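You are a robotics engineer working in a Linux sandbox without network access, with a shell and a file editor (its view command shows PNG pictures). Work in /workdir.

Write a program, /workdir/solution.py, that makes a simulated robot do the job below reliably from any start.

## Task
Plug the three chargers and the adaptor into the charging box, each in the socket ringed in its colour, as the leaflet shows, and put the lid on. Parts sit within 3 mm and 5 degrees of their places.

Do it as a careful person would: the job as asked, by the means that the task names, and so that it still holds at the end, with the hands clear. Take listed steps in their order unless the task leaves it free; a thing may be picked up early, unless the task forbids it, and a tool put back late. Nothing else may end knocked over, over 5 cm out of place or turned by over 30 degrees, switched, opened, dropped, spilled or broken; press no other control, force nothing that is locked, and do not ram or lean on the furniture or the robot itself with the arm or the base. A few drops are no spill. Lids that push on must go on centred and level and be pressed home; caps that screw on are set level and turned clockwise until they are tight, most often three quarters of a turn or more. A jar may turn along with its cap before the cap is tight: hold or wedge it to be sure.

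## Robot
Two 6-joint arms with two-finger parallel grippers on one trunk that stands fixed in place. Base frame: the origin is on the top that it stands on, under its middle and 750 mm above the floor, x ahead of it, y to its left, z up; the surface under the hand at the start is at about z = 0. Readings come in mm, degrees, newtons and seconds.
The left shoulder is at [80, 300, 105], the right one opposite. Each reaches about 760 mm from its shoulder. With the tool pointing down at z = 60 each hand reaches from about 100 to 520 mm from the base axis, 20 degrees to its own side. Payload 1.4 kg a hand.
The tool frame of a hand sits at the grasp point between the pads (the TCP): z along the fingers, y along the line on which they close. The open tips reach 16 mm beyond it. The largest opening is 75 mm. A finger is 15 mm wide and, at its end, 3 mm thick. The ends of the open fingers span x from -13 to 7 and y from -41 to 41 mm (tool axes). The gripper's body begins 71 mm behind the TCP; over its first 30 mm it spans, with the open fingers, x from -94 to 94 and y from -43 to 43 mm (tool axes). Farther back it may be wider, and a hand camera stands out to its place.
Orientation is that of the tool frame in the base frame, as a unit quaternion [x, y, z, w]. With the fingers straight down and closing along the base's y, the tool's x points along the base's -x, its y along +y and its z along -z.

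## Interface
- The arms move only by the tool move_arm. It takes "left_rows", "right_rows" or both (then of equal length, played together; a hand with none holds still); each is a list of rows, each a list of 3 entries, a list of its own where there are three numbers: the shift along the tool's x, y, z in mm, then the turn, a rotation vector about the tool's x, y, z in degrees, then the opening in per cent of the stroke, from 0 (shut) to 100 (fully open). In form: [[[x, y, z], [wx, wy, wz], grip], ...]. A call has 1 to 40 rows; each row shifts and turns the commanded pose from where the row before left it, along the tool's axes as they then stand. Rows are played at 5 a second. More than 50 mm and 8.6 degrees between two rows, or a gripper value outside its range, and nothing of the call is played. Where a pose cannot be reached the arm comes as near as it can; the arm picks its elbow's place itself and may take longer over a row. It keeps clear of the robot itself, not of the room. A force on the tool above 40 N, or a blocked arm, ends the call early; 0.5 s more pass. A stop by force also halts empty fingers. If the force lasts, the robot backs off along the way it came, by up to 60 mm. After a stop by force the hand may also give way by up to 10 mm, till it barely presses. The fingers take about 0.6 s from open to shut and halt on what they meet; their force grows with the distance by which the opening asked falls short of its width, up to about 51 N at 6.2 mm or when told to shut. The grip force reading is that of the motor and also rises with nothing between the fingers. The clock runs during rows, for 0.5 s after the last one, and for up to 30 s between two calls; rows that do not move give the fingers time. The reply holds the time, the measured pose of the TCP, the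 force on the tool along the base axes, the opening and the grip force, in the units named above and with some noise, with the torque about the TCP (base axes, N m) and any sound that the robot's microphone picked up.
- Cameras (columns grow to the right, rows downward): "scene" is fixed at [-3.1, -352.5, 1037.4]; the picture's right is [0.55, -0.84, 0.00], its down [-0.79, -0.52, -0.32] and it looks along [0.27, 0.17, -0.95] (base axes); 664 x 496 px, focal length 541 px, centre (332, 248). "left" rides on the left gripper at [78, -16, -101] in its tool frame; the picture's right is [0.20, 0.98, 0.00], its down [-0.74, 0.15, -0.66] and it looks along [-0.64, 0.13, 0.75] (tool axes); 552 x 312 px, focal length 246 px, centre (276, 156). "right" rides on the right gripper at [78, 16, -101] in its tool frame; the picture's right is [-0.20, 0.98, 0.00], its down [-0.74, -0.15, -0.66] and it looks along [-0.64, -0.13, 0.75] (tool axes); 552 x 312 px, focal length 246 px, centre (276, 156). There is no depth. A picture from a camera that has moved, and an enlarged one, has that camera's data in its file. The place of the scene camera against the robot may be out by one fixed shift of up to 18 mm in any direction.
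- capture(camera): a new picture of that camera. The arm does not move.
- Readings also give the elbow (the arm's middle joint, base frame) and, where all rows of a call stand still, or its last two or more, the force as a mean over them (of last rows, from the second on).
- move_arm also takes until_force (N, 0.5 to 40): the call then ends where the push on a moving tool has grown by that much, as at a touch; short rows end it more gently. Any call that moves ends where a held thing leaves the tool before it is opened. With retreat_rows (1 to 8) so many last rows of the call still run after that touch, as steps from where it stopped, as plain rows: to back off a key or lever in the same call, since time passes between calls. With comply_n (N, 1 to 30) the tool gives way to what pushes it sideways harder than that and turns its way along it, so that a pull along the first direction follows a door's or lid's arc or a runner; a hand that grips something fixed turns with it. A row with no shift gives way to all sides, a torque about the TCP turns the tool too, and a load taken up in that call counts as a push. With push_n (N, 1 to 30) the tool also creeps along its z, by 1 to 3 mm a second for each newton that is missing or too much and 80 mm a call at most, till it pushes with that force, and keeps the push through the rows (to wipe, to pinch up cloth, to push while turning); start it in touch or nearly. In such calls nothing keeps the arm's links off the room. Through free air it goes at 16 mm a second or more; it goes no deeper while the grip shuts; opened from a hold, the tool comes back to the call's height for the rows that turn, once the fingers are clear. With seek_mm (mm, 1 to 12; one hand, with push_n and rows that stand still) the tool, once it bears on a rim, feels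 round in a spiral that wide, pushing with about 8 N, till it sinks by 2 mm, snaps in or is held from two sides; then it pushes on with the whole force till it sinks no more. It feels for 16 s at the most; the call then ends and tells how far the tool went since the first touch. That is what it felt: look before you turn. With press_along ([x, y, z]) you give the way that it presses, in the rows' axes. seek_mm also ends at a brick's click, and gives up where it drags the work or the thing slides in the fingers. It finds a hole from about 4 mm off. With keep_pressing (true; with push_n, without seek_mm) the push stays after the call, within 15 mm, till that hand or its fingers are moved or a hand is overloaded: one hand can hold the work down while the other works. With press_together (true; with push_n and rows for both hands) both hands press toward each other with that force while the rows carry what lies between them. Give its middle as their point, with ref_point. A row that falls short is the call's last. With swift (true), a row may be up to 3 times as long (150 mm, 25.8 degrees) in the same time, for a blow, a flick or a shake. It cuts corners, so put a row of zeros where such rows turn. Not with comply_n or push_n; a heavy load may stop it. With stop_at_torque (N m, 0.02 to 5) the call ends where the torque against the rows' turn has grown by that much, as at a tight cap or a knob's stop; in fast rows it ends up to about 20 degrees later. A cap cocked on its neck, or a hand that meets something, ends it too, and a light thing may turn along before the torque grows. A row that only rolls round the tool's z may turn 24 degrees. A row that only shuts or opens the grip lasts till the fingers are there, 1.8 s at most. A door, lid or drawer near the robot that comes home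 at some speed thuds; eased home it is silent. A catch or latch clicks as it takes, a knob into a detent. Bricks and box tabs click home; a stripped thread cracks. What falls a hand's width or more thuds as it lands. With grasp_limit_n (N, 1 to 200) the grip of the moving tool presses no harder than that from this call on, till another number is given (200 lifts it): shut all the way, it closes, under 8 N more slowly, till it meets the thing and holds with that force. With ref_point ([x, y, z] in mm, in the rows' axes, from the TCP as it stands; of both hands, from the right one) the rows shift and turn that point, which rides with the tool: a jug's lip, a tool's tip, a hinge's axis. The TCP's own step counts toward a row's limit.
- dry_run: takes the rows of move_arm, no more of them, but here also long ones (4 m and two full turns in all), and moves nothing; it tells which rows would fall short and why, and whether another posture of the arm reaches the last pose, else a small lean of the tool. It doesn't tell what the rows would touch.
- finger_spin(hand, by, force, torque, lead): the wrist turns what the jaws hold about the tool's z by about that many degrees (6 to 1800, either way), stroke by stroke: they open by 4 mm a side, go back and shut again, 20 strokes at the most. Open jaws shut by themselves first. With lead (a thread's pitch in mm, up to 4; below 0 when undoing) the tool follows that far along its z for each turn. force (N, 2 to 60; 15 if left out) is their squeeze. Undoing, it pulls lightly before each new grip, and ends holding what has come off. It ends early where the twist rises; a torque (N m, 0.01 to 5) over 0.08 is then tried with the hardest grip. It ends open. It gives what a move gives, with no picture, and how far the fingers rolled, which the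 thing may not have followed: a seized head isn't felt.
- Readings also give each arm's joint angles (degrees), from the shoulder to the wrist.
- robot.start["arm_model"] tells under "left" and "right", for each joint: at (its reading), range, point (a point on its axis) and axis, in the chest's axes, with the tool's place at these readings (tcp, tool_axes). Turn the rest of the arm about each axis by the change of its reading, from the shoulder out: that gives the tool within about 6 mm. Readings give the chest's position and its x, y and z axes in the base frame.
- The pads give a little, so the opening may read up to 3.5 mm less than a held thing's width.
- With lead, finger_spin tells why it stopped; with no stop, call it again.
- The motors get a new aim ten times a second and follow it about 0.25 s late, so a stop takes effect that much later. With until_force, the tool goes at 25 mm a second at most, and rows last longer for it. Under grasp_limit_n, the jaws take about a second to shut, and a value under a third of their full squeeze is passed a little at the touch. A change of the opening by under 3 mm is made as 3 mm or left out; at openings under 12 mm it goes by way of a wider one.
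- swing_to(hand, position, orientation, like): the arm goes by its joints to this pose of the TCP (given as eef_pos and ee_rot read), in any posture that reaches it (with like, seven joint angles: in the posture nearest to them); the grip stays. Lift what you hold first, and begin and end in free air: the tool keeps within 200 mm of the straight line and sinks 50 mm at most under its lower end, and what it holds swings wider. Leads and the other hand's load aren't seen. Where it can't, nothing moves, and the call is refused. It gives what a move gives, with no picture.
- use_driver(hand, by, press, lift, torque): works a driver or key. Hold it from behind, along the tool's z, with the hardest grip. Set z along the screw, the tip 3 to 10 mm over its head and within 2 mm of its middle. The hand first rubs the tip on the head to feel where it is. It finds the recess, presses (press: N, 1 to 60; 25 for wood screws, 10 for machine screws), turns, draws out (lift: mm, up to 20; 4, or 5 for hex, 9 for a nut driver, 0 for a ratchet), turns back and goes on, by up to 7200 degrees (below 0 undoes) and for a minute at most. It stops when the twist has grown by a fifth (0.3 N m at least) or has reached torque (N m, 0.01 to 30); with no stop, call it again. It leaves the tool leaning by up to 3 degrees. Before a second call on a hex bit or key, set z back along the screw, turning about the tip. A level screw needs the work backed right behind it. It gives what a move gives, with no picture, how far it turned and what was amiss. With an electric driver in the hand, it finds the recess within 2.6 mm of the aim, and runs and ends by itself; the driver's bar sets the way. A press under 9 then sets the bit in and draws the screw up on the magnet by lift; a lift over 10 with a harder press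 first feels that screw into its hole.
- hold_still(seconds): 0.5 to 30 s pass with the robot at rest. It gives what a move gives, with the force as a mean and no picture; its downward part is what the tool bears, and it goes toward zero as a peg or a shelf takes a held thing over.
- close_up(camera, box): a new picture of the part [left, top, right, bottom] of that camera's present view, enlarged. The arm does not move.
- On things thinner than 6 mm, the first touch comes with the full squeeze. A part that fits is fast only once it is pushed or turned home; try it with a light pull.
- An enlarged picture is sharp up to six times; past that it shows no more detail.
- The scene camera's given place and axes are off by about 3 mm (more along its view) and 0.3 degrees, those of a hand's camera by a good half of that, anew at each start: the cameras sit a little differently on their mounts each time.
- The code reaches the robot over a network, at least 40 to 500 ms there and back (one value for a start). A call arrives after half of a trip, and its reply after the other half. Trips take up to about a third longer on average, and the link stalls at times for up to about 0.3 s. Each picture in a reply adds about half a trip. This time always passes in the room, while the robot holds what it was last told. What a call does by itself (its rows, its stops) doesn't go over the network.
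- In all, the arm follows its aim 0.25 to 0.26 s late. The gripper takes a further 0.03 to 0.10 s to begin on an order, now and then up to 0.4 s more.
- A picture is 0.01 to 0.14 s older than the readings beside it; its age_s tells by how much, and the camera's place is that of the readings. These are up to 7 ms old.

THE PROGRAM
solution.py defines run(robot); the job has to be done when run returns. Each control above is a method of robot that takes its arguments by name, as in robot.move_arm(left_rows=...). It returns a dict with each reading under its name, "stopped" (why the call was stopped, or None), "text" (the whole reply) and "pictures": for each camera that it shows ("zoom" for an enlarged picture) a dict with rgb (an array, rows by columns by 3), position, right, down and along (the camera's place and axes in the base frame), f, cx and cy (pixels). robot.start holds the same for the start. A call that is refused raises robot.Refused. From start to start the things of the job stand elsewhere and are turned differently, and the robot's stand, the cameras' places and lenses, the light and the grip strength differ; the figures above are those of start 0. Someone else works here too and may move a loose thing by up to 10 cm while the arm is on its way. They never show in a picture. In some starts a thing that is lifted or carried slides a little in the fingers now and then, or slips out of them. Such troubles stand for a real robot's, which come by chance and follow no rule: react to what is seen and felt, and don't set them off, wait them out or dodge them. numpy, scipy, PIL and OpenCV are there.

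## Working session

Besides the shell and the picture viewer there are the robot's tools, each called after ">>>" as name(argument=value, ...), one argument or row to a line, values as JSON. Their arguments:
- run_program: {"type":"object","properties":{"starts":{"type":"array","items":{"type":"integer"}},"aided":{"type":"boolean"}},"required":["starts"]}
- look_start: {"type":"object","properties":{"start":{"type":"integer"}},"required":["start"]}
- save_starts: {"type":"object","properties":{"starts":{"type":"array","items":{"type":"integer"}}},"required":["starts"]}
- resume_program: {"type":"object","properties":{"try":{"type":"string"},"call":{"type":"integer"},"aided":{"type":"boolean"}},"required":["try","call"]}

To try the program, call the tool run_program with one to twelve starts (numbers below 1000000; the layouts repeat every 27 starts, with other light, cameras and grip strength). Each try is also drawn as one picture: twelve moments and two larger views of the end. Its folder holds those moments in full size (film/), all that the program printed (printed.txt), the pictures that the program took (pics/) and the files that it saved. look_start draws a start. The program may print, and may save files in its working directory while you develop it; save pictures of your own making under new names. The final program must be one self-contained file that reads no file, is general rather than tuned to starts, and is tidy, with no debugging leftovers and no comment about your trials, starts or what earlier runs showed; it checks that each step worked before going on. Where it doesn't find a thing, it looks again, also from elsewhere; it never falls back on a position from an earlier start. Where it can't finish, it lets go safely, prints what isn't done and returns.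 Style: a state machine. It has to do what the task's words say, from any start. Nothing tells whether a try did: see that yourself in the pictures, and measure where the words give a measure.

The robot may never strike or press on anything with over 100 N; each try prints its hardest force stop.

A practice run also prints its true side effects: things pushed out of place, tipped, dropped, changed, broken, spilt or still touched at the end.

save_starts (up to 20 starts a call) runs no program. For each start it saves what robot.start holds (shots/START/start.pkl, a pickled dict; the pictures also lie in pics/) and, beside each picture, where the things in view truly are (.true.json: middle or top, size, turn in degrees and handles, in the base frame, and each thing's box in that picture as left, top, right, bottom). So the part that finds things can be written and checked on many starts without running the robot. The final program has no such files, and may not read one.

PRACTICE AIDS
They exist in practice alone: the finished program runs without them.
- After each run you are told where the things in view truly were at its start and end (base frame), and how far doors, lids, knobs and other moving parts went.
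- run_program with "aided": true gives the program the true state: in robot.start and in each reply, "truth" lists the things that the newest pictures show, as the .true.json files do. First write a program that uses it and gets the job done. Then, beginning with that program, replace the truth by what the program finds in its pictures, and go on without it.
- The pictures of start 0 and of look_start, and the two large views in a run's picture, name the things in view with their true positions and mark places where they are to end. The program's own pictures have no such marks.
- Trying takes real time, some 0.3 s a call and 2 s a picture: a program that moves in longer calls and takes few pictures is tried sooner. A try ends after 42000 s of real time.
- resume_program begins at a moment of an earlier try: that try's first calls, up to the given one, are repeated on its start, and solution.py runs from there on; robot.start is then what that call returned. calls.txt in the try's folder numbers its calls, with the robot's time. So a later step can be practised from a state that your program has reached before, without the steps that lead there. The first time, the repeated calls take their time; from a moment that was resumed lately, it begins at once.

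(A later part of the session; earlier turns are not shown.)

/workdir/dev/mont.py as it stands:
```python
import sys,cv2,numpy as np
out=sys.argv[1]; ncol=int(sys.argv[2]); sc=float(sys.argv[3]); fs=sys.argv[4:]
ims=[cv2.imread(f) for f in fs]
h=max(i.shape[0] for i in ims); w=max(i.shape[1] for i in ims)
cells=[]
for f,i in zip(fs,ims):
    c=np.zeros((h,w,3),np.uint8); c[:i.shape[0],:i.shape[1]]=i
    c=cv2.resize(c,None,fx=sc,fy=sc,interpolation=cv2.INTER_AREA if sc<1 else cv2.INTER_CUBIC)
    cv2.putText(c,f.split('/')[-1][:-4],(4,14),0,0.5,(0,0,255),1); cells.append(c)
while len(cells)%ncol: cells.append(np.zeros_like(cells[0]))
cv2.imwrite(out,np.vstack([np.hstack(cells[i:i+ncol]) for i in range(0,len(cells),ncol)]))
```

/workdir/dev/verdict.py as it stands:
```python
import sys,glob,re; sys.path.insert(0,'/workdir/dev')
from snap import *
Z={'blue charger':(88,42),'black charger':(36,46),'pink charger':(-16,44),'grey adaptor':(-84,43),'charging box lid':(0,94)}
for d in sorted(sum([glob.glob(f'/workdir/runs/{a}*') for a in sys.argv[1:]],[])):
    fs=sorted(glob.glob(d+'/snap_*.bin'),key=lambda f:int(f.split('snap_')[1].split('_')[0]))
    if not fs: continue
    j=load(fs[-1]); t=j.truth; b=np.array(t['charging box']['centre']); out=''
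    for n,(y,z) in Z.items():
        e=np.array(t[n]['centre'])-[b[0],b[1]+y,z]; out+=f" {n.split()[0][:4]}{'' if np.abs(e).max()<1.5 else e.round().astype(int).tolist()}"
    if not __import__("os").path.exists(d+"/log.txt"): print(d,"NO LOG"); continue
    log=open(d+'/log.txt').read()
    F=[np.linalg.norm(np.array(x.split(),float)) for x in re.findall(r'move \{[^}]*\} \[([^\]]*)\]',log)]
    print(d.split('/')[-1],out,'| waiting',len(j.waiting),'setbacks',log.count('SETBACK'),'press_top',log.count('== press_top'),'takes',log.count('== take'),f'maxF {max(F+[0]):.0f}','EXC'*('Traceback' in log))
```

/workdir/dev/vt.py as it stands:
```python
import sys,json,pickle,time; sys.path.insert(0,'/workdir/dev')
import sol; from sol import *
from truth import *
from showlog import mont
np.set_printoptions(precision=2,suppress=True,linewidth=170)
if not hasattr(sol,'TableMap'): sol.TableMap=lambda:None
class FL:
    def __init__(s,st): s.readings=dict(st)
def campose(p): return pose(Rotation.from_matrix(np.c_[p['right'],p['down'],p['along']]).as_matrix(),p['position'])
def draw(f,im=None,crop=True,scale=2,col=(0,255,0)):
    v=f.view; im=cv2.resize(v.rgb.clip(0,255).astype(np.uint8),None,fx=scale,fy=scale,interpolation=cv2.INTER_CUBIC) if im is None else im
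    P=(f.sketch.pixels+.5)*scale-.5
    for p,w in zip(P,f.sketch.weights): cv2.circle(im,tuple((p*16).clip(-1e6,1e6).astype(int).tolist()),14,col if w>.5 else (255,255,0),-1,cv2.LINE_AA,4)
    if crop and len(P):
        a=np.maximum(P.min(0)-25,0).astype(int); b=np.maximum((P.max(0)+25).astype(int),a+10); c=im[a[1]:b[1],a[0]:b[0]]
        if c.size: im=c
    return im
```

>>> run_program(
  starts=[36,229,232,242,269,207,259,202,205,240,225,257],
  aided=true,
)

```text
start 36: the program ran to its end; ended at 765 s after 529 calls; force stops 0; side effects: none; picture: runs/052_start36/film.png
truly, at the start (base frame, mm): blue charger middle [388.0, -202.0, 13.0], turned 91.0 degrees; black charger middle [425.0, -405.0, 17.0], turned 129.0 degrees; pink charger middle [385.0, -327.0, 14.0], turned -96.0 degrees; grey adaptor middle [48.0, -496.0, 20.0], turned 81.0 degrees; charging box lid middle [338.0, -68.0, 18.0], turned -6.0 degrees; leaflet middle [559.0, 290.0, 133.0], turned -90.0 degrees; charging box middle [270.0, -320.0, 41.0], turned -90.0 degrees; leaflet middle [596.0, -273.0, 133.0], turned -90.0 degrees; camera body middle [337.0, 134.0, 18.0], turned -78.0 degrees; camera bracket middle [356.0, 488.0, 9.0], turned -96.0 degrees; wrist cuff middle [235.0, 440.0, 44.0], turned -82.0 degrees; battery cover middle [350.0, 50.0, 8.0], turned -105.0 degrees; charger holder middle [320.0, -555.0, 14.0], turned -90.0 degrees; marker block middle [240.0, 535.0, 16.0], turned -100.0 degrees; camera battery middle [230.0, 60.0, 14.0], turned -15.0 degrees; charging box cord middle [543.0, -548.0, 21.0]
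truly, at the end (base frame, mm): charging box lid middle [271.0, -319.0, 94.0], turned -90.0 degrees; wrist cuff middle [235.0, 440.0, 44.0], turned -82.0 degrees; charging box middle [270.0, -320.0, 41.0], turned -90.0 degrees; marker block middle [240.0, 535.0, 16.0], turned -100.0 degrees; camera bracket middle [356.0, 488.0, 9.0], turned -96.0 degrees; charger holder middle [320.0, -555.0, 14.0], turned -90.0 degrees; leaflet middle [596.0, -273.0, 133.0], turned -90.0 degrees; camera body middle [337.0, 134.0, 18.0], turned -78.0 degrees; charging box cord middle [543.0, -548.0, 21.0]; leaflet middle [559.0, 290.0, 133.0], turned -90.0 degrees; camera battery middle [230.0, 60.0, 14.0], turned -15.0 degrees
setback set_down the right arm was stopped in row 11 (right hand): the held thing left the tool; the commanded pose is now the measured one; setback withdraw the grey part has slipped out;

start 229: the program ran to its end; ended at 1029 s after 606 calls; force stops 1, the hardest at 40 N; side effects: none; picture: runs/052_start229/film.png
truly, at the start (base frame, mm): blue charger middle [400.0, -187.0, 13.0], turned -75.0 degrees; black charger middle [394.0, -371.0, 17.0], turned 175.0 degrees; pink charger middle [98.0, -599.0, 14.0], turned 153.0 degrees; charging box lid middle [217.0, -83.0, 18.0], turned -176.0 degrees; leaflet middle [559.0, 290.0, 133.0], turned -90.0 degrees; charging box middle [270.0, -320.0, 41.0], turned -90.0 degrees; leaflet middle [596.0, -274.0, 133.0], turned -88.0 degrees; camera body middle [337.0, 134.0, 18.0], turned -78.0 degrees; camera bracket middle [356.0, 488.0, 9.0], turned -96.0 degrees; steel thumb nut middle [225.0, 150.0, 8.0], turned 90.0 degrees; battery cover middle [350.0, 50.0, 8.0],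 turned -105.0 degrees; charger holder middle [320.0, -555.0, 14.0], turned -90.0 degrees; camera battery middle [230.0, 60.0, 14.0], turned -15.0 degrees; charging box cord middle [543.0, -548.0, 21.0]; charging box plug middle [687.0, -620.0, 160.0], turned -90.0 degrees
truly, at the end (base frame, mm): charging box lid middle [270.0, -320.0, 94.0], turned 90.0 degrees; charging box middle [270.0, -320.0, 41.0], turned -90.0 degrees; camera bracket middle [356.0, 488.0, 9.0], turned -96.0 degrees; charger holder middle [320.0, -556.0, 14.0], turned -90.0 degrees; leaflet middle [596.0, -274.0, 133.0], turned -88.0 degrees; charging box cord middle [543.0, -548.0, 21.0]; camera body middle [337.0, 134.0, 18.0], turned -78.0 degrees; leaflet middle [559.0, 290.0, 133.0], turned -90.0 degrees
setback insert the right arm was stopped in row 13 (right hand): the held thing left the tool; the commanded pose is now the measured one; setback withdraw the black part has slipped out; setback take the black part is not where it was; setback take the right arm was stopped in row 5 (right hand): the force on the tool passed its limit at 40 N (the readings are from after the stop); the commanded pose is now the measured one; setback withdraw the grey part has slipped out;

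start 232: the program ran to its end; ended at 992 s after 518 calls; force stops 0; side effects: none; picture: runs/052_start232/film.png
truly, at the start (base frame, mm): blue charger middle [386.0, -555.0, 35.0], turned 180.0 degrees; black charger middle [64.0, -599.0, 17.0], turned -27.0 degrees; pink charger middle [346.0, -271.0, 14.0], turned 76.0 degrees; grey adaptor middle [240.0, -555.0, 36.0], turned 180.0 degrees; charging box lid middle [261.0, -80.0, 18.0], turned -13.0 degrees; leaflet middle [509.0, 290.0, 133.0], turned -90.0 degrees; leaflet middle [530.0, -226.0, 133.0], turned -91.0 degrees; charging box middle [220.0, -320.0, 41.0], turned -90.0 degrees; camera body middle [287.0, 134.0, 18.0], turned -78.0 degrees; camera bracket middle [306.0, 488.0, 9.0], turned -96.0 degrees; charging box cord middle [493.0, -548.0, 21.0]; charger holder middle [270.0, -555.0, 14.0], turned -90.0 degrees; camera battery middle [180.0, 60.0, 14.0], turned -15.0 degrees
truly, at the end (base frame, mm): blue charger middle [220.0, -232.0, 42.0], turned -90.0 degrees; charging box lid middle [220.0, -320.0, 94.0], turned -90.0 degrees; charging box middle [220.0, -320.0, 41.0], turned -90.0 degrees; charger holder middle [270.0, -554.0, 14.0], turned -90.0 degrees; leaflet middle [530.0, -226.0, 133.0], turned -91.0 degrees; charging box cord middle [493.0, -548.0, 21.0]; steel thumb nut middle [175.0, 150.0, 8.0], turned 90.0 degrees; leaflet middle [509.0, 290.0, 133.0], turned -90.0 degrees; camera body middle [287.0, 134.0, 18.0], turned -78.0 degrees; camera battery middle [180.0, 60.0, 14.0], turned -15.0 degrees
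setback scout not found: blue;

start 242: the program ran to its end; ended at 1060 s after 543 calls; force stops 0; side effects: none; picture: runs/052_start242/film.png
truly, at the start (base frame, mm): blue charger middle [135.0, -604.0, 13.0], turned 178.0 degrees; black charger middle [417.0, -464.0, 17.0], turned -51.0 degrees; pink charger middle [236.0, -591.0, 14.0], turned 31.0 degrees; grey adaptor middle [99.0, -509.0, 20.0], turned -144.0 degrees; charging box lid middle [253.0, -181.0, 18.0], turned 11.0 degrees; camera bracket middle [356.0, 388.0, 9.0], turned -96.0 degrees; leaflet middle [559.0, 190.0, 133.0], turned -90.0 degrees; wrist cuff middle [235.0, 340.0, 44.0], turned -82.0 degrees; leaflet middle [576.0, -385.0, 133.0], turned -90.0 degrees; charging box middle [270.0, -420.0, 41.0], turned -90.0 degrees; marker block middle [240.0, 435.0, 16.0], turned -100.0 degrees; battery cover middle [350.0, -50.0, 8.0], turned -105.0 degrees; camera body middle [337.0, 34.0, 18.0], turned -78.0 degrees; steel thumb nut middle [225.0, 50.0, 8.0], turned 90.0 degrees; camera battery middle [230.0, -40.0, 14.0], turned -15.0 degrees; charger holder middle [320.0, -655.0, 14.0], turned -90.0 degrees
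truly, at the end (base frame, mm): charging box lid middle [270.0, -420.0, 94.0], turned -90.0 degrees; charging box middle [270.0, -420.0, 41.0], turned -90.0 degrees; marker block middle [240.0, 435.0, 16.0], turned -100.0 degrees; wrist cuff middle [235.0, 340.0, 44.0], turned -82.0 degrees; camera bracket middle [356.0, 388.0, 9.0], turned -96.0 degrees; leaflet middle [576.0, -385.0, 133.0], turned -90.0 degrees; charger holder middle [320.0, -656.0, 14.0], turned -91.0 degrees; battery cover middle [350.0, -50.0, 8.0], turned -105.0 degrees; charging box cord middle [543.0, -648.0, 21.0]; steel thumb nut middle [225.0, 50.0, 8.0], turned 90.0 degrees

start 269: the program ran to its end; ended at 734 s after 484 calls; force stops 0; side effects: none; picture: runs/052_start269/film.png
truly, at the start (base frame, mm): blue charger middle [135.0, -604.0, 13.0], turned 178.0 degrees; black charger middle [417.0, -464.0, 17.0], turned -51.0 degrees; pink charger middle [236.0, -591.0, 14.0], turned 31.0 degrees; grey adaptor middle [99.0, -509.0, 20.0], turned -144.0 degrees; charging box lid middle [253.0, -181.0, 18.0], turned 11.0 degrees; camera bracket middle [356.0, 388.0, 9.0], turned -96.0 degrees; leaflet middle [559.0, 190.0, 133.0], turned -90.0 degrees; wrist cuff middle [235.0, 340.0, 44.0], turned -82.0 degrees; leaflet middle [576.0, -385.0, 133.0], turned -90.0 degrees; charging box middle [270.0, -420.0, 41.0], turned -90.0 degrees; marker block middle [240.0, 435.0, 16.0], turned -100.0 degrees; battery cover middle [350.0, -50.0, 8.0], turned -105.0 degrees; camera body middle [337.0, 34.0, 18.0], turned -78.0 degrees; steel thumb nut middle [225.0, 50.0, 8.0], turned 90.0 degrees; camera battery middle [230.0, -40.0, 14.0], turned -15.0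 degrees; charger holder middle [320.0, -655.0, 14.0], turned -90.0 degrees
truly, at the end (base frame, mm): charging box lid middle [271.0, -420.0, 94.0], turned -90.0 degrees; charging box middle [270.0, -420.0, 41.0], turned -90.0 degrees; marker block middle [240.0, 435.0, 16.0], turned -100.0 degrees; wrist cuff middle [235.0, 340.0, 44.0], turned -82.0 degrees; camera bracket middle [356.0, 388.0, 9.0], turned -96.0 degrees; leaflet middle [576.0, -385.0, 133.0], turned -90.0 degrees; charger holder middle [320.0, -654.0, 14.0], turned -90.0 degrees; charging box cord middle [543.0, -648.0, 21.0]

start 207: the program ran to its end; ended at 685 s after 442 calls; force stops 0; side effects: none; picture: runs/052_start207/film.png
truly, at the start (base frame, mm): blue charger middle [101.0, -568.0, 13.0], turned -95.0 degrees; black charger middle [52.0, -450.0, 17.0], turned -11.0 degrees; pink charger middle [434.0, -409.0, 14.0], turned 73.0 degrees; grey adaptor middle [363.0, -668.0, 20.0], turned 153.0 degrees; charging box lid middle [282.0, -77.0, 18.0], turned 12.0 degrees; leaflet middle [559.0, 290.0, 133.0], turned -90.0 degrees; charging box middle [270.0, -320.0, 41.0], turned -90.0 degrees; camera body middle [337.0, 134.0, 18.0], turned -78.0 degrees; leaflet middle [601.0, -295.0, 133.0], turned -90.0 degrees; camera bracket middle [356.0, 488.0, 9.0], turned -96.0 degrees; wrist cuff middle [235.0, 440.0, 44.0], turned -82.0 degrees; steel thumb nut middle [225.0, 150.0, 8.0], turned 90.0 degrees; battery cover middle [350.0, 50.0, 8.0], turned -105.0 degrees; charger holder middle [320.0, -555.0, 14.0], turned -90.0 degrees; marker block middle [240.0, 535.0, 16.0], turned -100.0 degrees; camera battery middle [230.0, 60.0, 14.0], turned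 -15.0 degrees
truly, at the end (base frame, mm): charging box lid middle [270.0, -320.0, 94.0], turned -90.0 degrees; wrist cuff middle [235.0, 440.0, 44.0], turned -82.0 degrees; charging box middle [270.0, -320.0, 41.0], turned -90.0 degrees; camera bracket middle [356.0, 488.0, 9.0], turned -96.0 degrees; charger holder middle [320.0, -551.0, 14.0], turned -89.0 degrees; steel thumb nut middle [225.0, 150.0, 8.0], turned 90.0 degrees; leaflet middle [601.0, -295.0, 133.0], turned -90.0 degrees; charging box cord middle [543.0, -548.0, 21.0]; camera body middle [337.0, 134.0, 18.0], turned -78.0 degrees; leaflet middle [559.0, 290.0, 133.0], turned -90.0 degrees; camera battery middle [230.0, 60.0, 14.0], turned -15.0 degrees

start 259: the program ran to its end; ended at 831 s after 517 calls; force stops 0; side effects: none; picture: runs/052_start259/film.png
truly, at the start (base frame, mm): blue charger middle [386.0, -555.0, 35.0], turned 180.0 degrees; black charger middle [64.0, -599.0, 17.0], turned -27.0 degrees; pink charger middle [346.0, -271.0, 14.0], turned 76.0 degrees; grey adaptor middle [240.0, -555.0, 36.0], turned 180.0 degrees; charging box lid middle [261.0, -80.0, 18.0], turned -13.0 degrees; leaflet middle [509.0, 290.0, 133.0], turned -90.0 degrees; leaflet middle [530.0, -226.0, 133.0], turned -91.0 degrees; charging box middle [220.0, -320.0, 41.0], turned -90.0 degrees; camera bracket middle [306.0, 488.0, 9.0], turned -96.0 degrees; battery cover middle [300.0, 50.0, 8.0], turned -105.0 degrees; steel thumb nut middle [175.0, 150.0, 8.0], turned 90.0 degrees; charging box cord middle [493.0, -548.0, 21.0]; charger holder middle [270.0, -555.0, 14.0], turned -90.0 degrees; camera battery middle [180.0, 60.0, 14.0], turned -15.0 degrees
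truly, at the end (base frame, mm): blue charger middle [220.0, -232.0, 42.0], turned -90.0 degrees; pink charger middle [220.0, -336.0, 44.0], turned 90.0 degrees; charging box lid middle [221.0, -320.0, 94.0], turned -90.0 degrees; charging box middle [220.0, -320.0, 41.0], turned -90.0 degrees; charger holder middle [270.0, -552.0, 14.0], turned -91.0 degrees; leaflet middle [530.0, -226.0, 133.0], turned -91.0 degrees; charging box cord middle [493.0, -548.0, 21.0]; steel thumb nut middle [175.0, 150.0, 8.0], turned 90.0 degrees; leaflet middle [509.0, 290.0, 133.0], turned -90.0 degrees
setback take the black part is not where it was;

start 202: the program ran to its end; ended at 1051 s after 616 calls; force stops 0; side effects: none; picture: runs/052_start202/film.png
truly, at the start (base frame, mm): blue charger middle [400.0, -187.0, 13.0], turned -75.0 degrees; black charger middle [394.0, -371.0, 17.0], turned 175.0 degrees; pink charger middle [98.0, -599.0, 14.0], turned 153.0 degrees; grey adaptor middle [202.0, -509.0, 26.0], turned -163.0 degrees; charging box lid middle [217.0, -83.0, 18.0], turned -176.0 degrees; leaflet middle [559.0, 290.0, 133.0], turned -90.0 degrees; charging box middle [270.0, -320.0, 41.0], turned -90.0 degrees; leaflet middle [596.0, -274.0, 133.0], turned -88.0 degrees; camera body middle [337.0, 134.0, 18.0], turned -78.0 degrees; camera bracket middle [356.0, 488.0, 9.0], turned -96.0 degrees; steel thumb nut middle [225.0, 150.0, 8.0], turned 90.0 degrees; battery cover middle [350.0, 50.0, 8.0], turned -105.0 degrees; charger holder middle [320.0, -555.0, 14.0], turned -90.0 degrees; camera battery middle [230.0, 60.0, 14.0], turned -15.0 degrees; charging box cord middle [543.0, -548.0, 21.0]
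truly, at the end (base frame, mm): charging box lid middle [269.0, -321.0, 94.0], turned -90.0 degrees; wrist cuff middle [235.0, 440.0, 44.0], turned -82.0 degrees; charging box middle [270.0, -320.0, 41.0], turned -90.0 degrees; camera bracket middle [356.0, 488.0, 9.0], turned -96.0 degrees; charger holder middle [320.0, -557.0, 14.0], turned -90.0 degrees; leaflet middle [596.0, -274.0, 133.0], turned -88.0 degrees; steel thumb nut middle [225.0, 150.0, 8.0], turned 90.0 degrees; charging box cord middle [543.0, -548.0, 21.0]; camera body middle [337.0, 134.0, 18.0], turned -78.0 degrees; leaflet middle [559.0, 290.0, 133.0], turned -90.0 degrees; camera battery middle [230.0, 60.0, 14.0], turned -15.0 degrees
setback take the black part is not where it was; setback take the grey part is not where it was; setback take the grey part is not where it was;

start 205: the program ran to its end; ended at 842 s after 510 calls; force stops 0; side effects: none; picture: runs/052_start205/film.png
truly, at the start (base frame, mm): blue charger middle [386.0, -555.0, 35.0], turned 180.0 degrees; black charger middle [64.0, -599.0, 17.0], turned -27.0 degrees; pink charger middle [346.0, -271.0, 14.0], turned 76.0 degrees; charging box lid middle [261.0, -80.0, 18.0], turned -13.0 degrees; leaflet middle [509.0, 290.0, 133.0], turned -90.0 degrees; leaflet middle [530.0, -226.0, 133.0], turned -91.0 degrees; charging box middle [220.0, -320.0, 41.0], turned -90.0 degrees; camera body middle [287.0, 134.0, 18.0], turned -78.0 degrees; camera bracket middle [306.0, 488.0, 9.0], turned -96.0 degrees; battery cover middle [300.0, 50.0, 8.0], turned -105.0 degrees; charging box cord middle [493.0, -548.0, 21.0]; charger holder middle [270.0, -555.0, 14.0], turned -90.0 degrees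; camera battery middle [180.0, 60.0, 14.0], turned -15.0 degrees
truly, at the end (base frame, mm): blue charger middle [220.0, -232.0, 42.0], turned -90.0 degrees; charging box lid middle [221.0, -319.0, 94.0], turned -90.0 degrees; charging box middle [220.0, -320.0, 41.0], turned -90.0 degrees; camera bracket middle [306.0, 488.0, 9.0], turned -96.0 degrees; charger holder middle [270.0, -555.0, 14.0], turned -91.0 degrees; leaflet middle [530.0, -226.0, 133.0], turned -91.0 degrees; charging box cord middle [493.0, -548.0, 21.0]; leaflet middle [509.0, 290.0, 133.0], turned -90.0 degrees; camera body middle [287.0, 134.0, 18.0], turned -78.0 degrees; camera battery middle [180.0, 60.0, 14.0], turned -15.0 degrees

start 240: the program ran to its end; ended at 849 s after 457 calls; force stops 0; side effects: none; picture: runs/052_start240/film.png
truly, at the start (base frame, mm): blue charger middle [404.0, -4.0, 13.0], turned 81.0 degrees; black charger middle [123.0, 54.0, 17.0], turned -157.0 degrees; pink charger middle [38.0, -126.0, 14.0], turned -3.0 degrees; grey adaptor middle [275.0, -258.0, 20.0], turned 45.0 degrees; charging box lid middle [307.0, 341.0, 18.0], turned -5.0 degrees; battery cover middle [350.0, 450.0, 8.0], turned -105.0 degrees; charger holder middle [320.0, -155.0, 14.0], turned -90.0 degrees; leaflet middle [599.0, 200.0, 133.0], turned -91.0 degrees; charging box cord middle [543.0, -148.0, 21.0]; charging box middle [270.0, 80.0, 41.0], turned -90.0 degrees; camera body middle [337.0, 534.0, 18.0], turned -78.0 degrees; charging box plug middle [687.0, -220.0, 160.0], turned -90.0 degrees; steel thumb nut middle [225.0, 550.0, 8.0], turned 90.0 degrees; leaflet middle [559.0, 690.0, 133.0], turned -90.0 degrees
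truly, at the end (base frame, mm): charging box lid middle [270.0, 80.0, 94.0], turned -90.0 degrees; camera battery middle [230.0, 460.0, 14.0], turned -15.0 degrees; battery cover middle [350.0, 450.0, 8.0], turned -105.0 degrees; camera body middle [337.0, 534.0, 18.0], turned -78.0 degrees; charger holder middle [320.0, -152.0, 14.0], turned -90.0 degrees; charging box cord middle [543.0, -148.0, 21.0]; charging box middle [270.0, 80.0, 41.0], turned -90.0 degrees; leaflet middle [559.0, 690.0, 133.0], turned -90.0 degrees

start 225: the program ran to its end; ended at 985 s after 567 calls; force stops 0; side effects: none; picture: runs/052_start225/film.png
truly, at the start (base frame, mm): blue charger middle [388.0, -202.0, 13.0], turned 91.0 degrees; black charger middle [425.0, -405.0, 17.0], turned 129.0 degrees; pink charger middle [385.0, -327.0, 14.0], turned -96.0 degrees; grey adaptor middle [48.0, -496.0, 20.0], turned 81.0 degrees; charging box lid middle [338.0, -68.0, 18.0], turned -6.0 degrees; leaflet middle [559.0, 290.0, 133.0], turned -90.0 degrees; charging box middle [270.0, -320.0, 41.0], turned -90.0 degrees; leaflet middle [596.0, -273.0, 133.0], turned -90.0 degrees; camera body middle [337.0, 134.0, 18.0], turned -78.0 degrees; camera bracket middle [356.0, 488.0, 9.0], turned -96.0 degrees; steel thumb nut middle [225.0, 150.0, 8.0], turned 90.0 degrees; battery cover middle [350.0, 50.0, 8.0], turned -105.0 degrees; charger holder middle [320.0, -555.0, 14.0], turned -90.0 degrees; camera battery middle [230.0, 60.0, 14.0], turned -15.0 degrees; charging box cord middle [543.0, -548.0, 21.0]
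truly, at the end (base frame, mm): charging box lid middle [270.0, -319.0, 94.0], turned -90.0 degrees; wrist cuff middle [235.0, 440.0, 44.0], turned -82.0 degrees; charging box middle [270.0, -320.0, 41.0], turned -90.0 degrees; camera bracket middle [356.0, 488.0, 9.0], turned -96.0 degrees; charger holder middle [320.0, -556.0, 14.0], turned -90.0 degrees; steel thumb nut middle [225.0, 150.0, 8.0], turned 90.0 degrees; leaflet middle [596.0, -273.0, 133.0], turned -90.0 degrees; camera body middle [337.0, 134.0, 18.0], turned -78.0 degrees; charging box cord middle [543.0, -548.0, 21.0]; leaflet middle [559.0, 290.0, 133.0], turned -90.0 degrees; camera battery middle [230.0, 60.0, 14.0], turned -15.0 degrees
setback set_down the right arm was stopped in row 9 (right hand): the held thing left the tool; the commanded pose is now the measured one; setback withdraw the grey part has slipped out; setback set_down the right arm was stopped in row 27 (right hand): the held thing left the tool; the commanded pose is now the measured one; setback withdraw the grey part has slipped out;

start 257: the program ran to its end; ended at 739 s after 439 calls; force stops 0; side effects: none; picture: runs/052_start257/film.png
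truly, at the start (base frame, mm): blue charger middle [392.0, -413.0, 13.0], turned 135.0 degrees; black charger middle [134.0, -435.0, 17.0], turned -40.0 degrees; pink charger middle [385.0, -309.0, 14.0], turned -105.0 degrees; grey adaptor middle [132.0, -647.0, 25.0], turned 58.0 degrees; charging box lid middle [245.0, -87.0, 18.0], turned -12.0 degrees; leaflet middle [559.0, 290.0, 133.0], turned -90.0 degrees; charging box middle [270.0, -320.0, 41.0], turned -90.0 degrees; leaflet middle [598.0, -290.0, 133.0], turned -90.0 degrees; camera body middle [337.0, 134.0, 18.0], turned -78.0 degrees; camera bracket middle [356.0, 488.0, 9.0], turned -96.0 degrees; wrist cuff middle [235.0, 440.0, 44.0], turned -82.0 degrees; steel thumb nut middle [225.0, 150.0, 8.0], turned 90.0 degrees; battery cover middle [350.0, 50.0, 8.0], turned -105.0 degrees; marker block middle [240.0, 535.0, 16.0], turned -100.0 degrees; camera battery middle [230.0, 60.0, 14.0], turned -15.0 degrees; charging box cord middle [543.0, -548.0, 21.0]
truly, at the end (base frame, mm): charging box lid middle [269.0, -321.0, 94.0], turned 90.0 degrees; wrist cuff middle [235.0, 440.0, 44.0], turned -82.0 degrees; charging box middle [270.0, -320.0, 41.0], turned -90.0 degrees; marker block middle [240.0, 535.0, 16.0], turned -100.0 degrees; camera bracket middle [356.0, 488.0, 9.0], turned -96.0 degrees; charger holder middle [260.0, -592.0, 14.0], turned -89.0 degrees; steel thumb nut middle [225.0, 150.0, 8.0], turned 90.0 degrees; leaflet middle [598.0, -290.0, 133.0], turned -90.0 degrees; charging box cord middle [543.0, -548.0, 21.0]; camera body middle [337.0, 134.0, 18.0], turned -78.0 degrees; leaflet middle [559.0, 290.0, 133.0], turned -90.0 degrees; camera battery middle [230.0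, 60.0, 14.0], turned -15.0 degrees
```

```bash
cd /workdir; python3 dev/verdict.py 052; grep -n "SETBACK" runs/052_start229/log.txt | cut -c1-160; n=$(grep -n "passed its limit" runs/052_start229/log.txt | grep SETBACK | head -1 | cut -d: -f1); sed -n "$((n-22)),$((n+14))p" runs/052_start229/log.txt | cut -c1-220
```

```text
052_start202  blue blac pink grey char | waiting 0 setbacks 3 press_top 0 takes 16 maxF 20 
052_start205  blue blac pink grey char | waiting 0 setbacks 0 press_top 0 takes 11 maxF 23 
052_start207  blue blac pink grey char | waiting 0 setbacks 0 press_top 0 takes 12 maxF 22 
052_start225  blue blac pink grey char | waiting 0 setbacks 4 press_top 0 takes 14 maxF 28 
052_start229  blue blac pink grey char | waiting 0 setbacks 5 press_top 0 takes 17 maxF 20 
052_start232  blue blac pink grey char | waiting 0 setbacks 1 press_top 0 takes 9 maxF 22 
052_start240  blue blac pink grey char | waiting 0 setbacks 0 press_top 0 takes 12 maxF 27 
052_start242  blue blac pink grey char | waiting 0 setbacks 0 press_top 0 takes 14 maxF 22 
052_start257  blue blac pink grey char | waiting 0 setbacks 0 press_top 0 takes 12 maxF 22 
052_start259  blue blac pink grey char | waiting 0 setbacks 1 press_top 0 takes 12 maxF 20 
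052_start269  blue blac pink grey char | waiting 0 setbacks 0 press_top 0 takes 14 maxF 23 
052_start36  blue blac pink grey char | waiting 0 setbacks 2 press_top 0 takes 14 maxF 24 
170:[209] !! SETBACK the right arm was stopped in row 13 (right hand): the held thing left the tool; the commanded pose is now the measured one
172:[213] !! SETBACK the black part has slipped out
183:[230] !! SETBACK the black part is not where it was
349:[432] !! SETBACK the right arm was stopped in row 5 (right hand): the force on the tool passed its limit at 40 N (the readings are from after the stop); the
351:[436] !! SETBACK the grey part has slipped out
[408]    settle 1 [-0.1 -0.2  0. ] [-0.1  0.   0. ]
[409]    move {'until_force': 10} [0.  0.7 8. ] [-0.2  0.6  0.7] []
[410]   held pink m0.66 sh0.70 st0.83 li0.93 ha0.00 pin0/0.00 moved [0.  0.1 0. ] [ 0.4  0.2 -0. ] err [17.6 -0.3  0.2] true [270.0, -336.0, 50.0] 1
[410]   fit box m0.47 sh0.28 st0.86 li0.87 moved [-0.2  0.1 -0.3] [0.  0.1 0. ] err [17.9 -1.  -0.3]
[410] == push_home  t=686 real=972
[412]    move {} [-0.3 -0.2 12.8] [0.3 0.3 1.3] []
[413]    move {} [ 0.9  0.1 15.9] [0.2 0.1 0.9] ['heard: snap']
[417] == check_plug  t=697 real=987
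[418]   fit pink m0.64 sh0.70 st0.88 li0.92 ha0.26 pin0/0.00 moved [0.3 1.6 0.6] [-0.2  0.1  0.1] err [18.1  0.7  0.2]
[418] == next_part  t=697 real=988
[418] == choose  t=697 real=988
[418] == inspect  t=697 real=993
[421]   fit holder m0.38 sh0.35 st0.63 li0.94 moved [ 1.3  0.8 -0.6] [-0.2  0.   0.2] err [17.2 -0.2  1. ]
[422]   identify grey m0.68 sh0.99 st0.82 li0.98 ha0.22 pin48/0.91 moved [ 1.6 -3.2  9.9] [-12.9  -3.8  -1.2] err [16.7 -0.3  0.6]
[422] == choose  t=708 real=1004
[423] == take grey right w66 tilt -14 q[-56.  -6.  41.  41.  -6.  16.] t=708 real=1011
[426]   fit grey m0.42 sh0.84 st0.73 li0.56 ha0.06 pin21/0.79 moved [ 1.5 -2.1  1.3] [-0.1 -0.1  0.1] err [18.1 -2.4  1.9]
[427]    settle 1 [ 0.7 -0.3 -0.2] [-0.   0.1  0.5]
[428]    move {'until_force': 14} [ 0.4 -0.9  0.7] [0.2 0.2 0. ] []
[429]   fit grey m0.34 sh0.53 st0.70 li0.56 ha0.04 pin0/0.00 moved [ 0.  -0.3 -0.4] [-0.1 -0.1 -0.2] err [18.2 -2.7  1.4]
[430]    settle 1 [0.3 0.  0.3] [ 0.1 -0.1 -0.4]
[432]    move {} [-0.8 -0.6  0.8] [ 0.  -0.1 -0.2] ['stopped in row 5 (right hand): the force on the tool passed its limit at 40 N (the readings are from after the stop); the commanded pose is now the measured one']
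[432] !! SETBACK the right arm was stopped in row 5 (right hand): the force on the tool passed its limit at 40 N (the readings are from after the stop); the commanded pose is now the measured one
[432] == withdraw  t=725 real=1021
[436] !! SETBACK the grey part has slipped out
[436] == withdraw  t=731 real=1026
[441] == choose  t=738 real=1029
[441] == survey  t=738 real=1029
[445]   identify grey m-0.10 sh0.68 st0.29 li0.76 ha0.30 pin1/0.01 moved [-0.9  1.   1.2] [0.  0.  0.6] err [-119.9  299.2   10.8]
[446]   identify grey m-0.27 sh0.73 st0.19 li0.56 ha0.26 pin0/0.00 moved [ 0.9 -0.2 -0.3] [-0.1 -0.   2.2] err [-129.4   17.    -3.7]
[447]   identify grey m-0.23 sh0.85 st0.19 li0.53 ha0.24 pin21/0.52 moved [0.1 0.7 0.1] [-0.   0.2  0.3] err [-128.3  398.8   16.8]
[448]   identify grey m-0.06 sh0.71 st0.39 li0.98 ha0.61 pin0/0.00 moved [-0.4 -0.   0.4] [ 0.  -0.2 -0.1] err [-305.6  218.1   12.8]
[449]   identify grey m-0.16 sh0.73 st0.29 li0.71 ha0.39 pin0/0.00 moved [ 1.4 -1.1 -0.3] [-0.1 -0.   3.8] err [-122.2 -133.3   -2.6]
[450]   identify grey m-0.05 sh0.58 st0.30 li0.89 ha0.31 pin0/0.00 moved [-0.7 -1.2 -0.4] [-0.1  0.1 -3.7] err [328.9 488.6   6.2]
[454]   identify grey m-0.11 sh0.68 st0.30 li0.72 ha0.30 pin1/0.00 moved [-0.4  1.   0.8] [0.  0.  1.1] err [-120.2  299.6   11.4]
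[455]   identify grey m-0.25 sh0.66 st0.18 li0.68 ha0.34 pin5/0.02 moved [ 0.1 -0.8 -0.2] [ 0.1 -0.1 -1.9] err [-111.    53.9   -5.4]
[456]   identify grey m-0.14 sh0.27 st0.44 li0.99 ha0.40 pin0/0.00 moved [ 0.2 -0.4 -0.1] [0.  0.1 1.1] err [ 346.7 -381.5   15.3]
```

```bash
cd /workdir && ls runs/052_start229 | grep -E "^f4[2-6]|snap_4[2-4]" | tr '\n' ' '; sed -n 428,440p runs/052_start229/calls.txt; ls runs/052_start229/pics | grep -E "^4[2-4].*png" | tr '\n' ' '; cd runs/052_start229; python3 /workdir/dev/mont.py /workdir/view/m.png 3 0.6 f422_identify_grey.jpg f426_fit_grey.jpg f429_fit_grey.jpg; sed -n 363,385p log.txt | cut -c1-200
```

```text
f421_fit_holder.jpg f422_identify_grey.jpg f426_fit_grey.jpg f429_fit_grey.jpg f445_identify_grey.jpg f446_identify_grey.jpg f447_identify_grey.jpg f448_identify_grey.jpg f449_identify_grey.jpg f450_identify_grey.jpg f454_identify_grey.jpg f455_identify_grey.jpg f456_identify_grey.jpg f457_identify_grey.jpg f458_identify_grey.jpg f459_identify_grey.jpg f463_identify_grey.jpg f464_identify_grey.jpg f465_identify_grey.jpg f466_identify_grey.jpg f467_identify_grey.jpg f468_identify_grey.jpg snap_422_choose.bin snap_423_take.bin snap_432_withdraw.bin snap_436_withdraw.bin snap_441_choose.bin snap_441_survey.bin 428 720.8 s move_arm
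429 721.0 s close_up
430 722.1 s move_arm
431 723.6 s move_arm
432 725.4 s move_arm
433 726.9 s move_arm
434 727.9 s move_arm
435 729.3 s move_arm
436 731.4 s move_arm
437 732.8 s move_arm
438 733.9 s move_arm
439 735.3 s move_arm
440 736.7 s move_arm
427_zoom.png 428_zoom.png 433_zoom.png 436_zoom.png 440_zoom.png 443_zoom.png 446_zoom.png 449_zoom.png [456]   identify grey m-0.14 sh0.27 st0.44 li0.99 ha0.40 pin0/0.00 moved [ 0.2 -0.4 -0.1] [0.  0.1 1.1] err [ 346.7 -381.5   15.3]
[457]   identify grey m-0.24 sh0.85 st0.20 li0.50 ha0.24 pin21/0.52 moved [0.3 0.2 0.1] [-0.1  0.1  2.2] err [-130.4  400.3   22.6]
[458]   identify grey m-0.13 sh0.43 st0.28 li0.98 ha0.50 pin0/0.00 moved [ 1.8 -1.8  0.5] [0.  0.5 5.8] err [ 218.3 -384.    14.3]
[459]   identify grey m-0.07 sh0.73 st0.39 li0.98 ha0.64 pin0/0.00 moved [ 0.4  0.1 -0.5] [ 0.  -0.4  2. ] err [-305.8  219.    13.8]
[463]   identify grey m-0.15 sh0.93 st0.29 li0.71 ha0.27 pin48/0.32 moved [-0.8  1.   1.8] [ 0.1  0.1 -1.1] err [-118.   316.7    9.1]
[464]   identify grey m-0.22 sh0.85 st0.20 li0.57 ha0.26 pin21/0.51 moved [-0.6  0.2  1. ] [ 0.1  0.3 -2. ] err [-131.6  402.6   25.6]
[465]   identify grey m-0.05 sh0.73 st0.59 li0.59 ha0.24 pin0/0.00 moved [-6.  -3.7  8.2] [  2.6 -19.1   2.4] err [-126.9  -18.2    3.7]
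[466]   identify grey m-0.29 sh0.73 st0.18 li0.54 ha0.28 pin0/0.00 moved [1.2 1.  0.3] [-0.  -0.   1.6] err [-128.3   13.    -6.2]
[467]   identify grey m-0.06 sh0.73 st0.40 li0.98 ha0.64 pin0/0.00 moved [ 0.4 -0.2 -0.8] [ 0.  -0.3  1.9] err [-305.7  218.7   13.5]
[468]   identify grey m-0.21 sh0.74 st0.24 li0.74 ha0.42 pin2/0.01 moved [-0.8  1.1  0.4] [-0.   0.1 -0.3] err [-126.2 -168.8    7.2]
[468] == scout  t=790 real=1143
[472]   identify grey m0.17 sh0.72 st0.56 li0.91 ha0.50 pin0/0.00 moved [ 0.4 -0.2  1.3] [-2.1  2.8  1.5] err [-79.8 138.6  15.2]
[473]   identify grey m-0.13 sh0.29 st0.43 li0.60 ha0.05 pin0/0.00 moved [ 0.3 -0.6 -0.2] [-0.  -0.1  0.6] err [-77.6 285.9   0.7]
[474]   identify grey m0.67 sh1.00 st0.80 li0.99 ha0.09 pin48/0.68 moved [0.1 0.1 0.1] [ 0.8 -0.3  0.4] err [18.7 -2.2  0.2]
[474] == choose  t=813 real=1161
[474] == inspect  t=813 real=1163
[477]   fit holder m0.59 sh0.52 st0.80 li0.99 moved [ 0.3 -2.  -1.1] [ 0.3  0.3 -0.2] err [17.5 -2.1 -0.1]
[478]   identify grey m0.73 sh0.96 st0.81 li0.99 ha0.18 pin42/0.78 moved [-0.2  0.4  0.7] [-0.   0.  -0.4] err [17.3 -1.7  1.6]
[478] == choose  t=829 real=1172
[479] == take grey right w66 tilt -8 q[-63.  -3.  39.  45.  -4.  12.] t=829 real=1176
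[482]   fit grey m0.58 sh0.75 st0.82 li0.76 ha0.03 pin6/0.28 moved [ 1.7 -1.5  0.4] [-0.2  0.1  0.5] err [18.9 -3.   1.9]
[485]    settle 3 [-0.4 -0.8  0.2] [ 0.1 -0.1 -0.1]
[486]    move {'until_force': 14} [ 0.  -0.3  1.4] [ 0.4 -0.2  0.1] []
```

View /workdir/view/m.png

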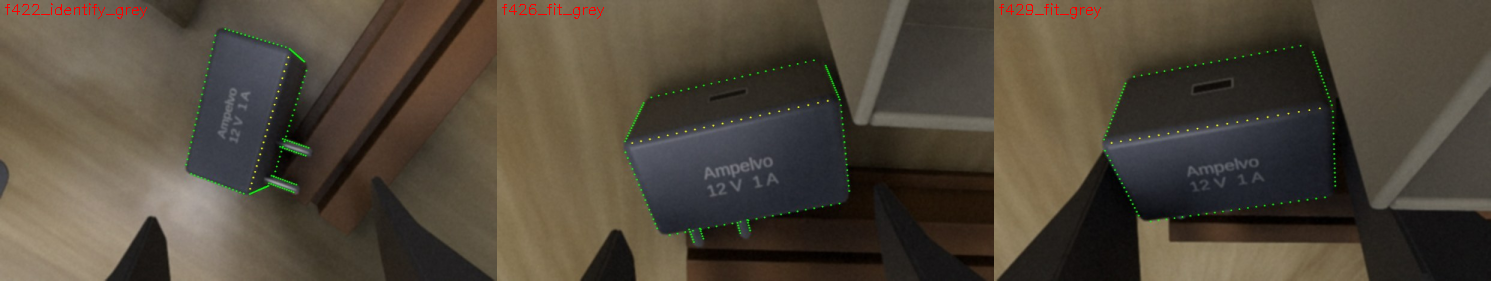

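```bash
cd /workdir && n=$(grep -n "SETBACK" runs/052_start232/log.txt | head -1 | cut -d: -f1); head -$((n+25)) runs/052_start232/log.txt | grep -E "==|!!|blue|holder" | awk '{ if ($0 ~ /identify/) { if ($0 ~ /m0\.[2-9]/ || $0 ~ /err \[ *-?[0-9]?[0-9]\.[0-9]* +-?[0-9]?[0-9]\./) print } else print }' | cut -c1-170 | head -50
```

```text
[0] == begin  t=0 real=0
[5]   fit holder m-0.06 sh0.39 st0.14 li0.64 moved [ 4.6 -2.4  1.2] [-0.   0.   0.3] err [ -1.4 876.6   1.2]
[6]   fit holder m-0.18 sh0.60 st0.05 li0.58 moved [-9.2 -7.1  0.1] [ 0.  -0.1 -3.7] err [-19.2 775.9   0.1]
[7]   fit holder m0.06 sh0.31 st0.26 li0.82 moved [-19.   12.3  -7.7] [-0.   0.1  3.7] err [ 35.  911.3  -7.7]
[18]   identify blue m0.37 sh0.57 st0.75 li0.82 ha0.12 pin1/0.98 moved [-1.3  0.5 -1.9] [ 0.   0.  -1.3] err [ 18.3 -59.2 -28.8]
[23] == survey  t=0 real=150
[27]   fit holder m-0.07 sh0.53 st0.18 li0.57 moved [  2.5 -11.8   3.2] [ 0.   0.  -1.6] err [-59.5 735.2   3.2]
[28]   fit holder m0.02 sh0.25 st0.14 li0.95 moved [19.9 -8.9  8.1] [0.  0.1 2. ] err [ 33.9 818.1   8.1]
[29]   fit holder m-0.13 sh0.61 st0.15 li0.48 moved [ 2.7  4.5 -0.1] [-0.  -0.  -0.8] err [132.7  55.5  -0.1]
[36]   identify blue m0.32 sh0.49 st0.67 li0.84 ha0.03 pin0/0.00 moved [-1.8  0.   0.2] [-0.  -0.1 -4.7] err [ 11.5 -44.5 -17.8]
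[45]   fit holder m-0.06 sh0.49 st0.16 li0.62 moved [1.4 0.5 5.2] [ 0.  -0.   0.1] err [ -4.6 879.5   5.2]
[46]   fit holder m0.08 sh0.31 st0.29 li0.81 moved [-19.1  12.5  -7.5] [-0.   0.   3.6] err [ 34.9 911.5  -7.5]
[47]   fit holder m-0.09 sh0.61 st0.17 li0.55 moved [  3.6 -10.1   4.1] [ 0.   0.  -1.8] err [-58.4 732.9   4.1]
[57]   fit holder m-0.13 sh0.42 st0.10 li0.57 moved [-13.1  -2.7  -1.6] [ 0.  -0.  -3.6] err [ 56.9 -39.7  -1.6]
[58]   fit holder m-0.17 sh0.24 st0.05 li0.50 moved [-23.6   1.6  -7.7] [ 0.  -0.  -2.8] err [38.4 36.6 -7.7]
[59]   fit holder m-0.12 sh0.18 st0.16 li0.47 moved [-15.   20.1 -19.1] [ 0.1 -0.  -5.1] err [ 43.  119.1 -19.1]
[60]   identify blue m0.33 sh0.72 st0.62 li0.81 ha0.03 pin4/0.07 moved [-0.1 -1.1  0.8] [ 0.1 -0.2  1. ] err [ 17.  -55.8 -21.9]
[65] == scout  t=98 real=321
[82]   fit holder m0.10 sh0.62 st0.47 li0.41 moved [-7.9  6.4  1. ] [-0.3  0.   0.1] err [50.1 -2.6  1. ]
[83]   fit holder m0.04 sh0.63 st0.36 li0.48 moved [-9.6  5.2  0.1] [0.  0.  2.3] err [52.4 -3.8  0.1]
[84]   fit holder m0.13 sh0.56 st0.51 li0.42 moved [-7.1  6.5  0.9] [-0.3  0.   0.1] err [58.9 -2.5  0.9]
[85]   identify blue m0.29 sh1.00 st0.51 li0.92 ha0.11 pin48/0.36 moved [-0.7  0.2 -1.5] [0.4 0.  1.2] err [-13.8   7.5 -22.7]
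[88]   fit holder m0.35 sh0.77 st0.70 li0.49 moved [-17.1   2.1   0.6] [-0.2  0.1  0.1] err [-3.1 -2.9  0.6]
[89]   fit holder m0.16 sh0.73 st0.51 li0.44 moved [4.4 2.3 0.8] [-0.2  0.   0.2] err [74.4 -2.7  0.8]
[90]   fit holder m0.19 sh0.65 st0.56 li0.46 moved [-22.5   2.4   0.8] [-0.2  0.2  0.2] err [75.5 -2.6  0.8]
[91]   identify blue m0.17 sh0.97 st0.52 li0.75 ha0.04 pin48/0.20 moved [-0.1  0.6  0.1] [-0.   0.2  2.3] err [ -7.5   2.  -22. ]
[96]   fit holder m-0.24 sh0.39 st0.03 li0.44 moved [28.6 -7.   0.1] [-0.  -0.1  0.9] err [-133.4  -60.     0.1]
[97]   fit holder m-0.24 sh0.74 st0.17 li0.23 moved [11.1 -2.1 -0.1] [ 0.   0.2 -0. ] err [-134.9  260.9   -0.1]
[98]   fit holder m-0.26 sh0.72 st0.14 li0.25 moved [11.1 -9.2  1.9] [0.3 0.1 1. ] err [-162.9  337.8    1.9]
[101]   fit holder m0.42 sh0.67 st0.76 li0.56 moved [6.3 3.2 1.1] [-0.5 -0.   0.2] err [-3.7 -1.8  1.1]
[102]   fit holder m0.21 sh0.77 st0.54 li0.48 moved [13.3  3.1  0.7] [-0.3 -0.1  0.2] err [-44.7  -1.9   0.7]
[103]   fit holder m-0.20 sh0.83 st0.08 li0.51 moved [-6.5 13.7  0.4] [ 0.  -0.   0.9] err [ 27.5 -55.3   0.4]
[178] !! SETBACK not found: blue
[178] == withdraw  t=346 real=596
[182] == choose  t=353 real=600
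[182] == survey  t=353 real=600
[186]   identify blue m0.37 sh0.32 st0.90 li0.82 ha0.03 pin0/0.00 moved [-0.  -0.6 -1.7] [ 0.1 -0.1 -0.1] err [-1.8 -0.8 -3.7]
[204]   identify blue m0.56 sh0.46 st0.89 li0.82 ha0.04 pin0/0.00 moved [ 0.  -1.3 -0.6] [ 0.  -0.3  1.5] err [ 1.2 -8.1 -8.6]
[204] == choose  t=392 real=656
[204] == inspect  t=392 real=657
[208]   fit holder m0.34 sh0.39 st0.78 li0.52 moved [-0.1  1.4  1.4] [-0.5 -0.1 -0. ] err [-3.6 -0.2  1.4]
[209]   identify blue m0.76 sh0.67 st0.98 li0.90 ha0.04 pin0/0.00 moved [-0.3 -0.1 -0.2] [-0.4 -0.3 -0.3] err [-3.9  0.5  0.9]
[209] == choose  t=408 real=669
[210] == take blue right w34 tilt -15 q[-39.  29.  -7.  58. -10.  50.] t=408 real=671
[213]   fit blue m0.69 sh0.69 st0.91 li0.86 ha0.04 pin0/0.00 moved [ 0.3 -2.8  0.9] [-0.1 -0.2  0.6] err [-3.7 -2.3  1.8]
```

```bash
cd /workdir/runs/052_start232 && python3 /workdir/dev/mont.py /workdir/view/m.png 3 0.6 f088_fit_holder.jpg f101_fit_holder.jpg f082_fit_holder.jpg f029_fit_holder.jpg f057_fit_holder.jpg f186_identify_blue.jpg; cd /workdir; cat dev/refit.py | head -30
```

```text
import sys,glob; sys.path.insert(0,'/workdir/dev')
from vt import *
import snap,sol
np.set_printoptions(precision=1,suppress=True,linewidth=170)
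def fits(run,name=None,calls=None):
    S=sorted(glob.glob(f'/workdir/{run}/snap_*.bin'),key=lambda p:int(p.split('snap_')[1].split('_')[0]))
    for f in pickle.load(open(f'/workdir/{run}/fits.pkl','rb')):
        if (name and f['name']!=name) or (calls and f['call'] not in calls): continue
        T={t.name:t for t in make_plugs()+[make_box(),make_holder(),make_lid(),make_feet()]}[f['name']]
        if f['name']=='box': T.blocks+=snap.load([s for s in S if int(s.split('snap_')[1].split('_')[0])<f['call']][-1]).world.box.blocks[5:]
        f['thing']=T; f['view']=View(f['pic'],f['cam'],f['wood'],f['fingers'],f['balls']); f['oth']=[Block(-h,h,r,None,fr) for h,r,fr in f['others']]
        f['d']=Doubt(np.eye(4),1,1); f['d'].parts=f['doubt']; yield f
def again(f,tries=900): return Fit(f['view'],f['thing'],f['start'],f['d'],f['oth'],f['held']).scatter(tries).polish()
def err(f,P):
    t=f['truth']; th=f['thing']
    if t is None: return None
    return carry(P,(th.middle[0],0,(th.size[2]-19)/2))-t['centre'] if isinstance(th,Plug) else np.r_[P[:3,3]-np.array(t['centre'])*[1,1,0],(heading(P)-t['yaw']+45)%90-45]
if __name__=='__main__':
    ims=[];lab=[]
    for f in fits(sys.argv[1],sys.argv[2],[int(c) for c in sys.argv[3:]]):
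        g=again(f); print(f['call'],'old',err(f,f['pose']),'new',err(f,g.pose),'m%.2f'%g.merit,np.round(g.edges(),2).tolist()); ims.append(draw(g,crop=False)); lab.append(f['call'])
    mont(ims[-6:],2,690,390,labels=lab[-6:])
```

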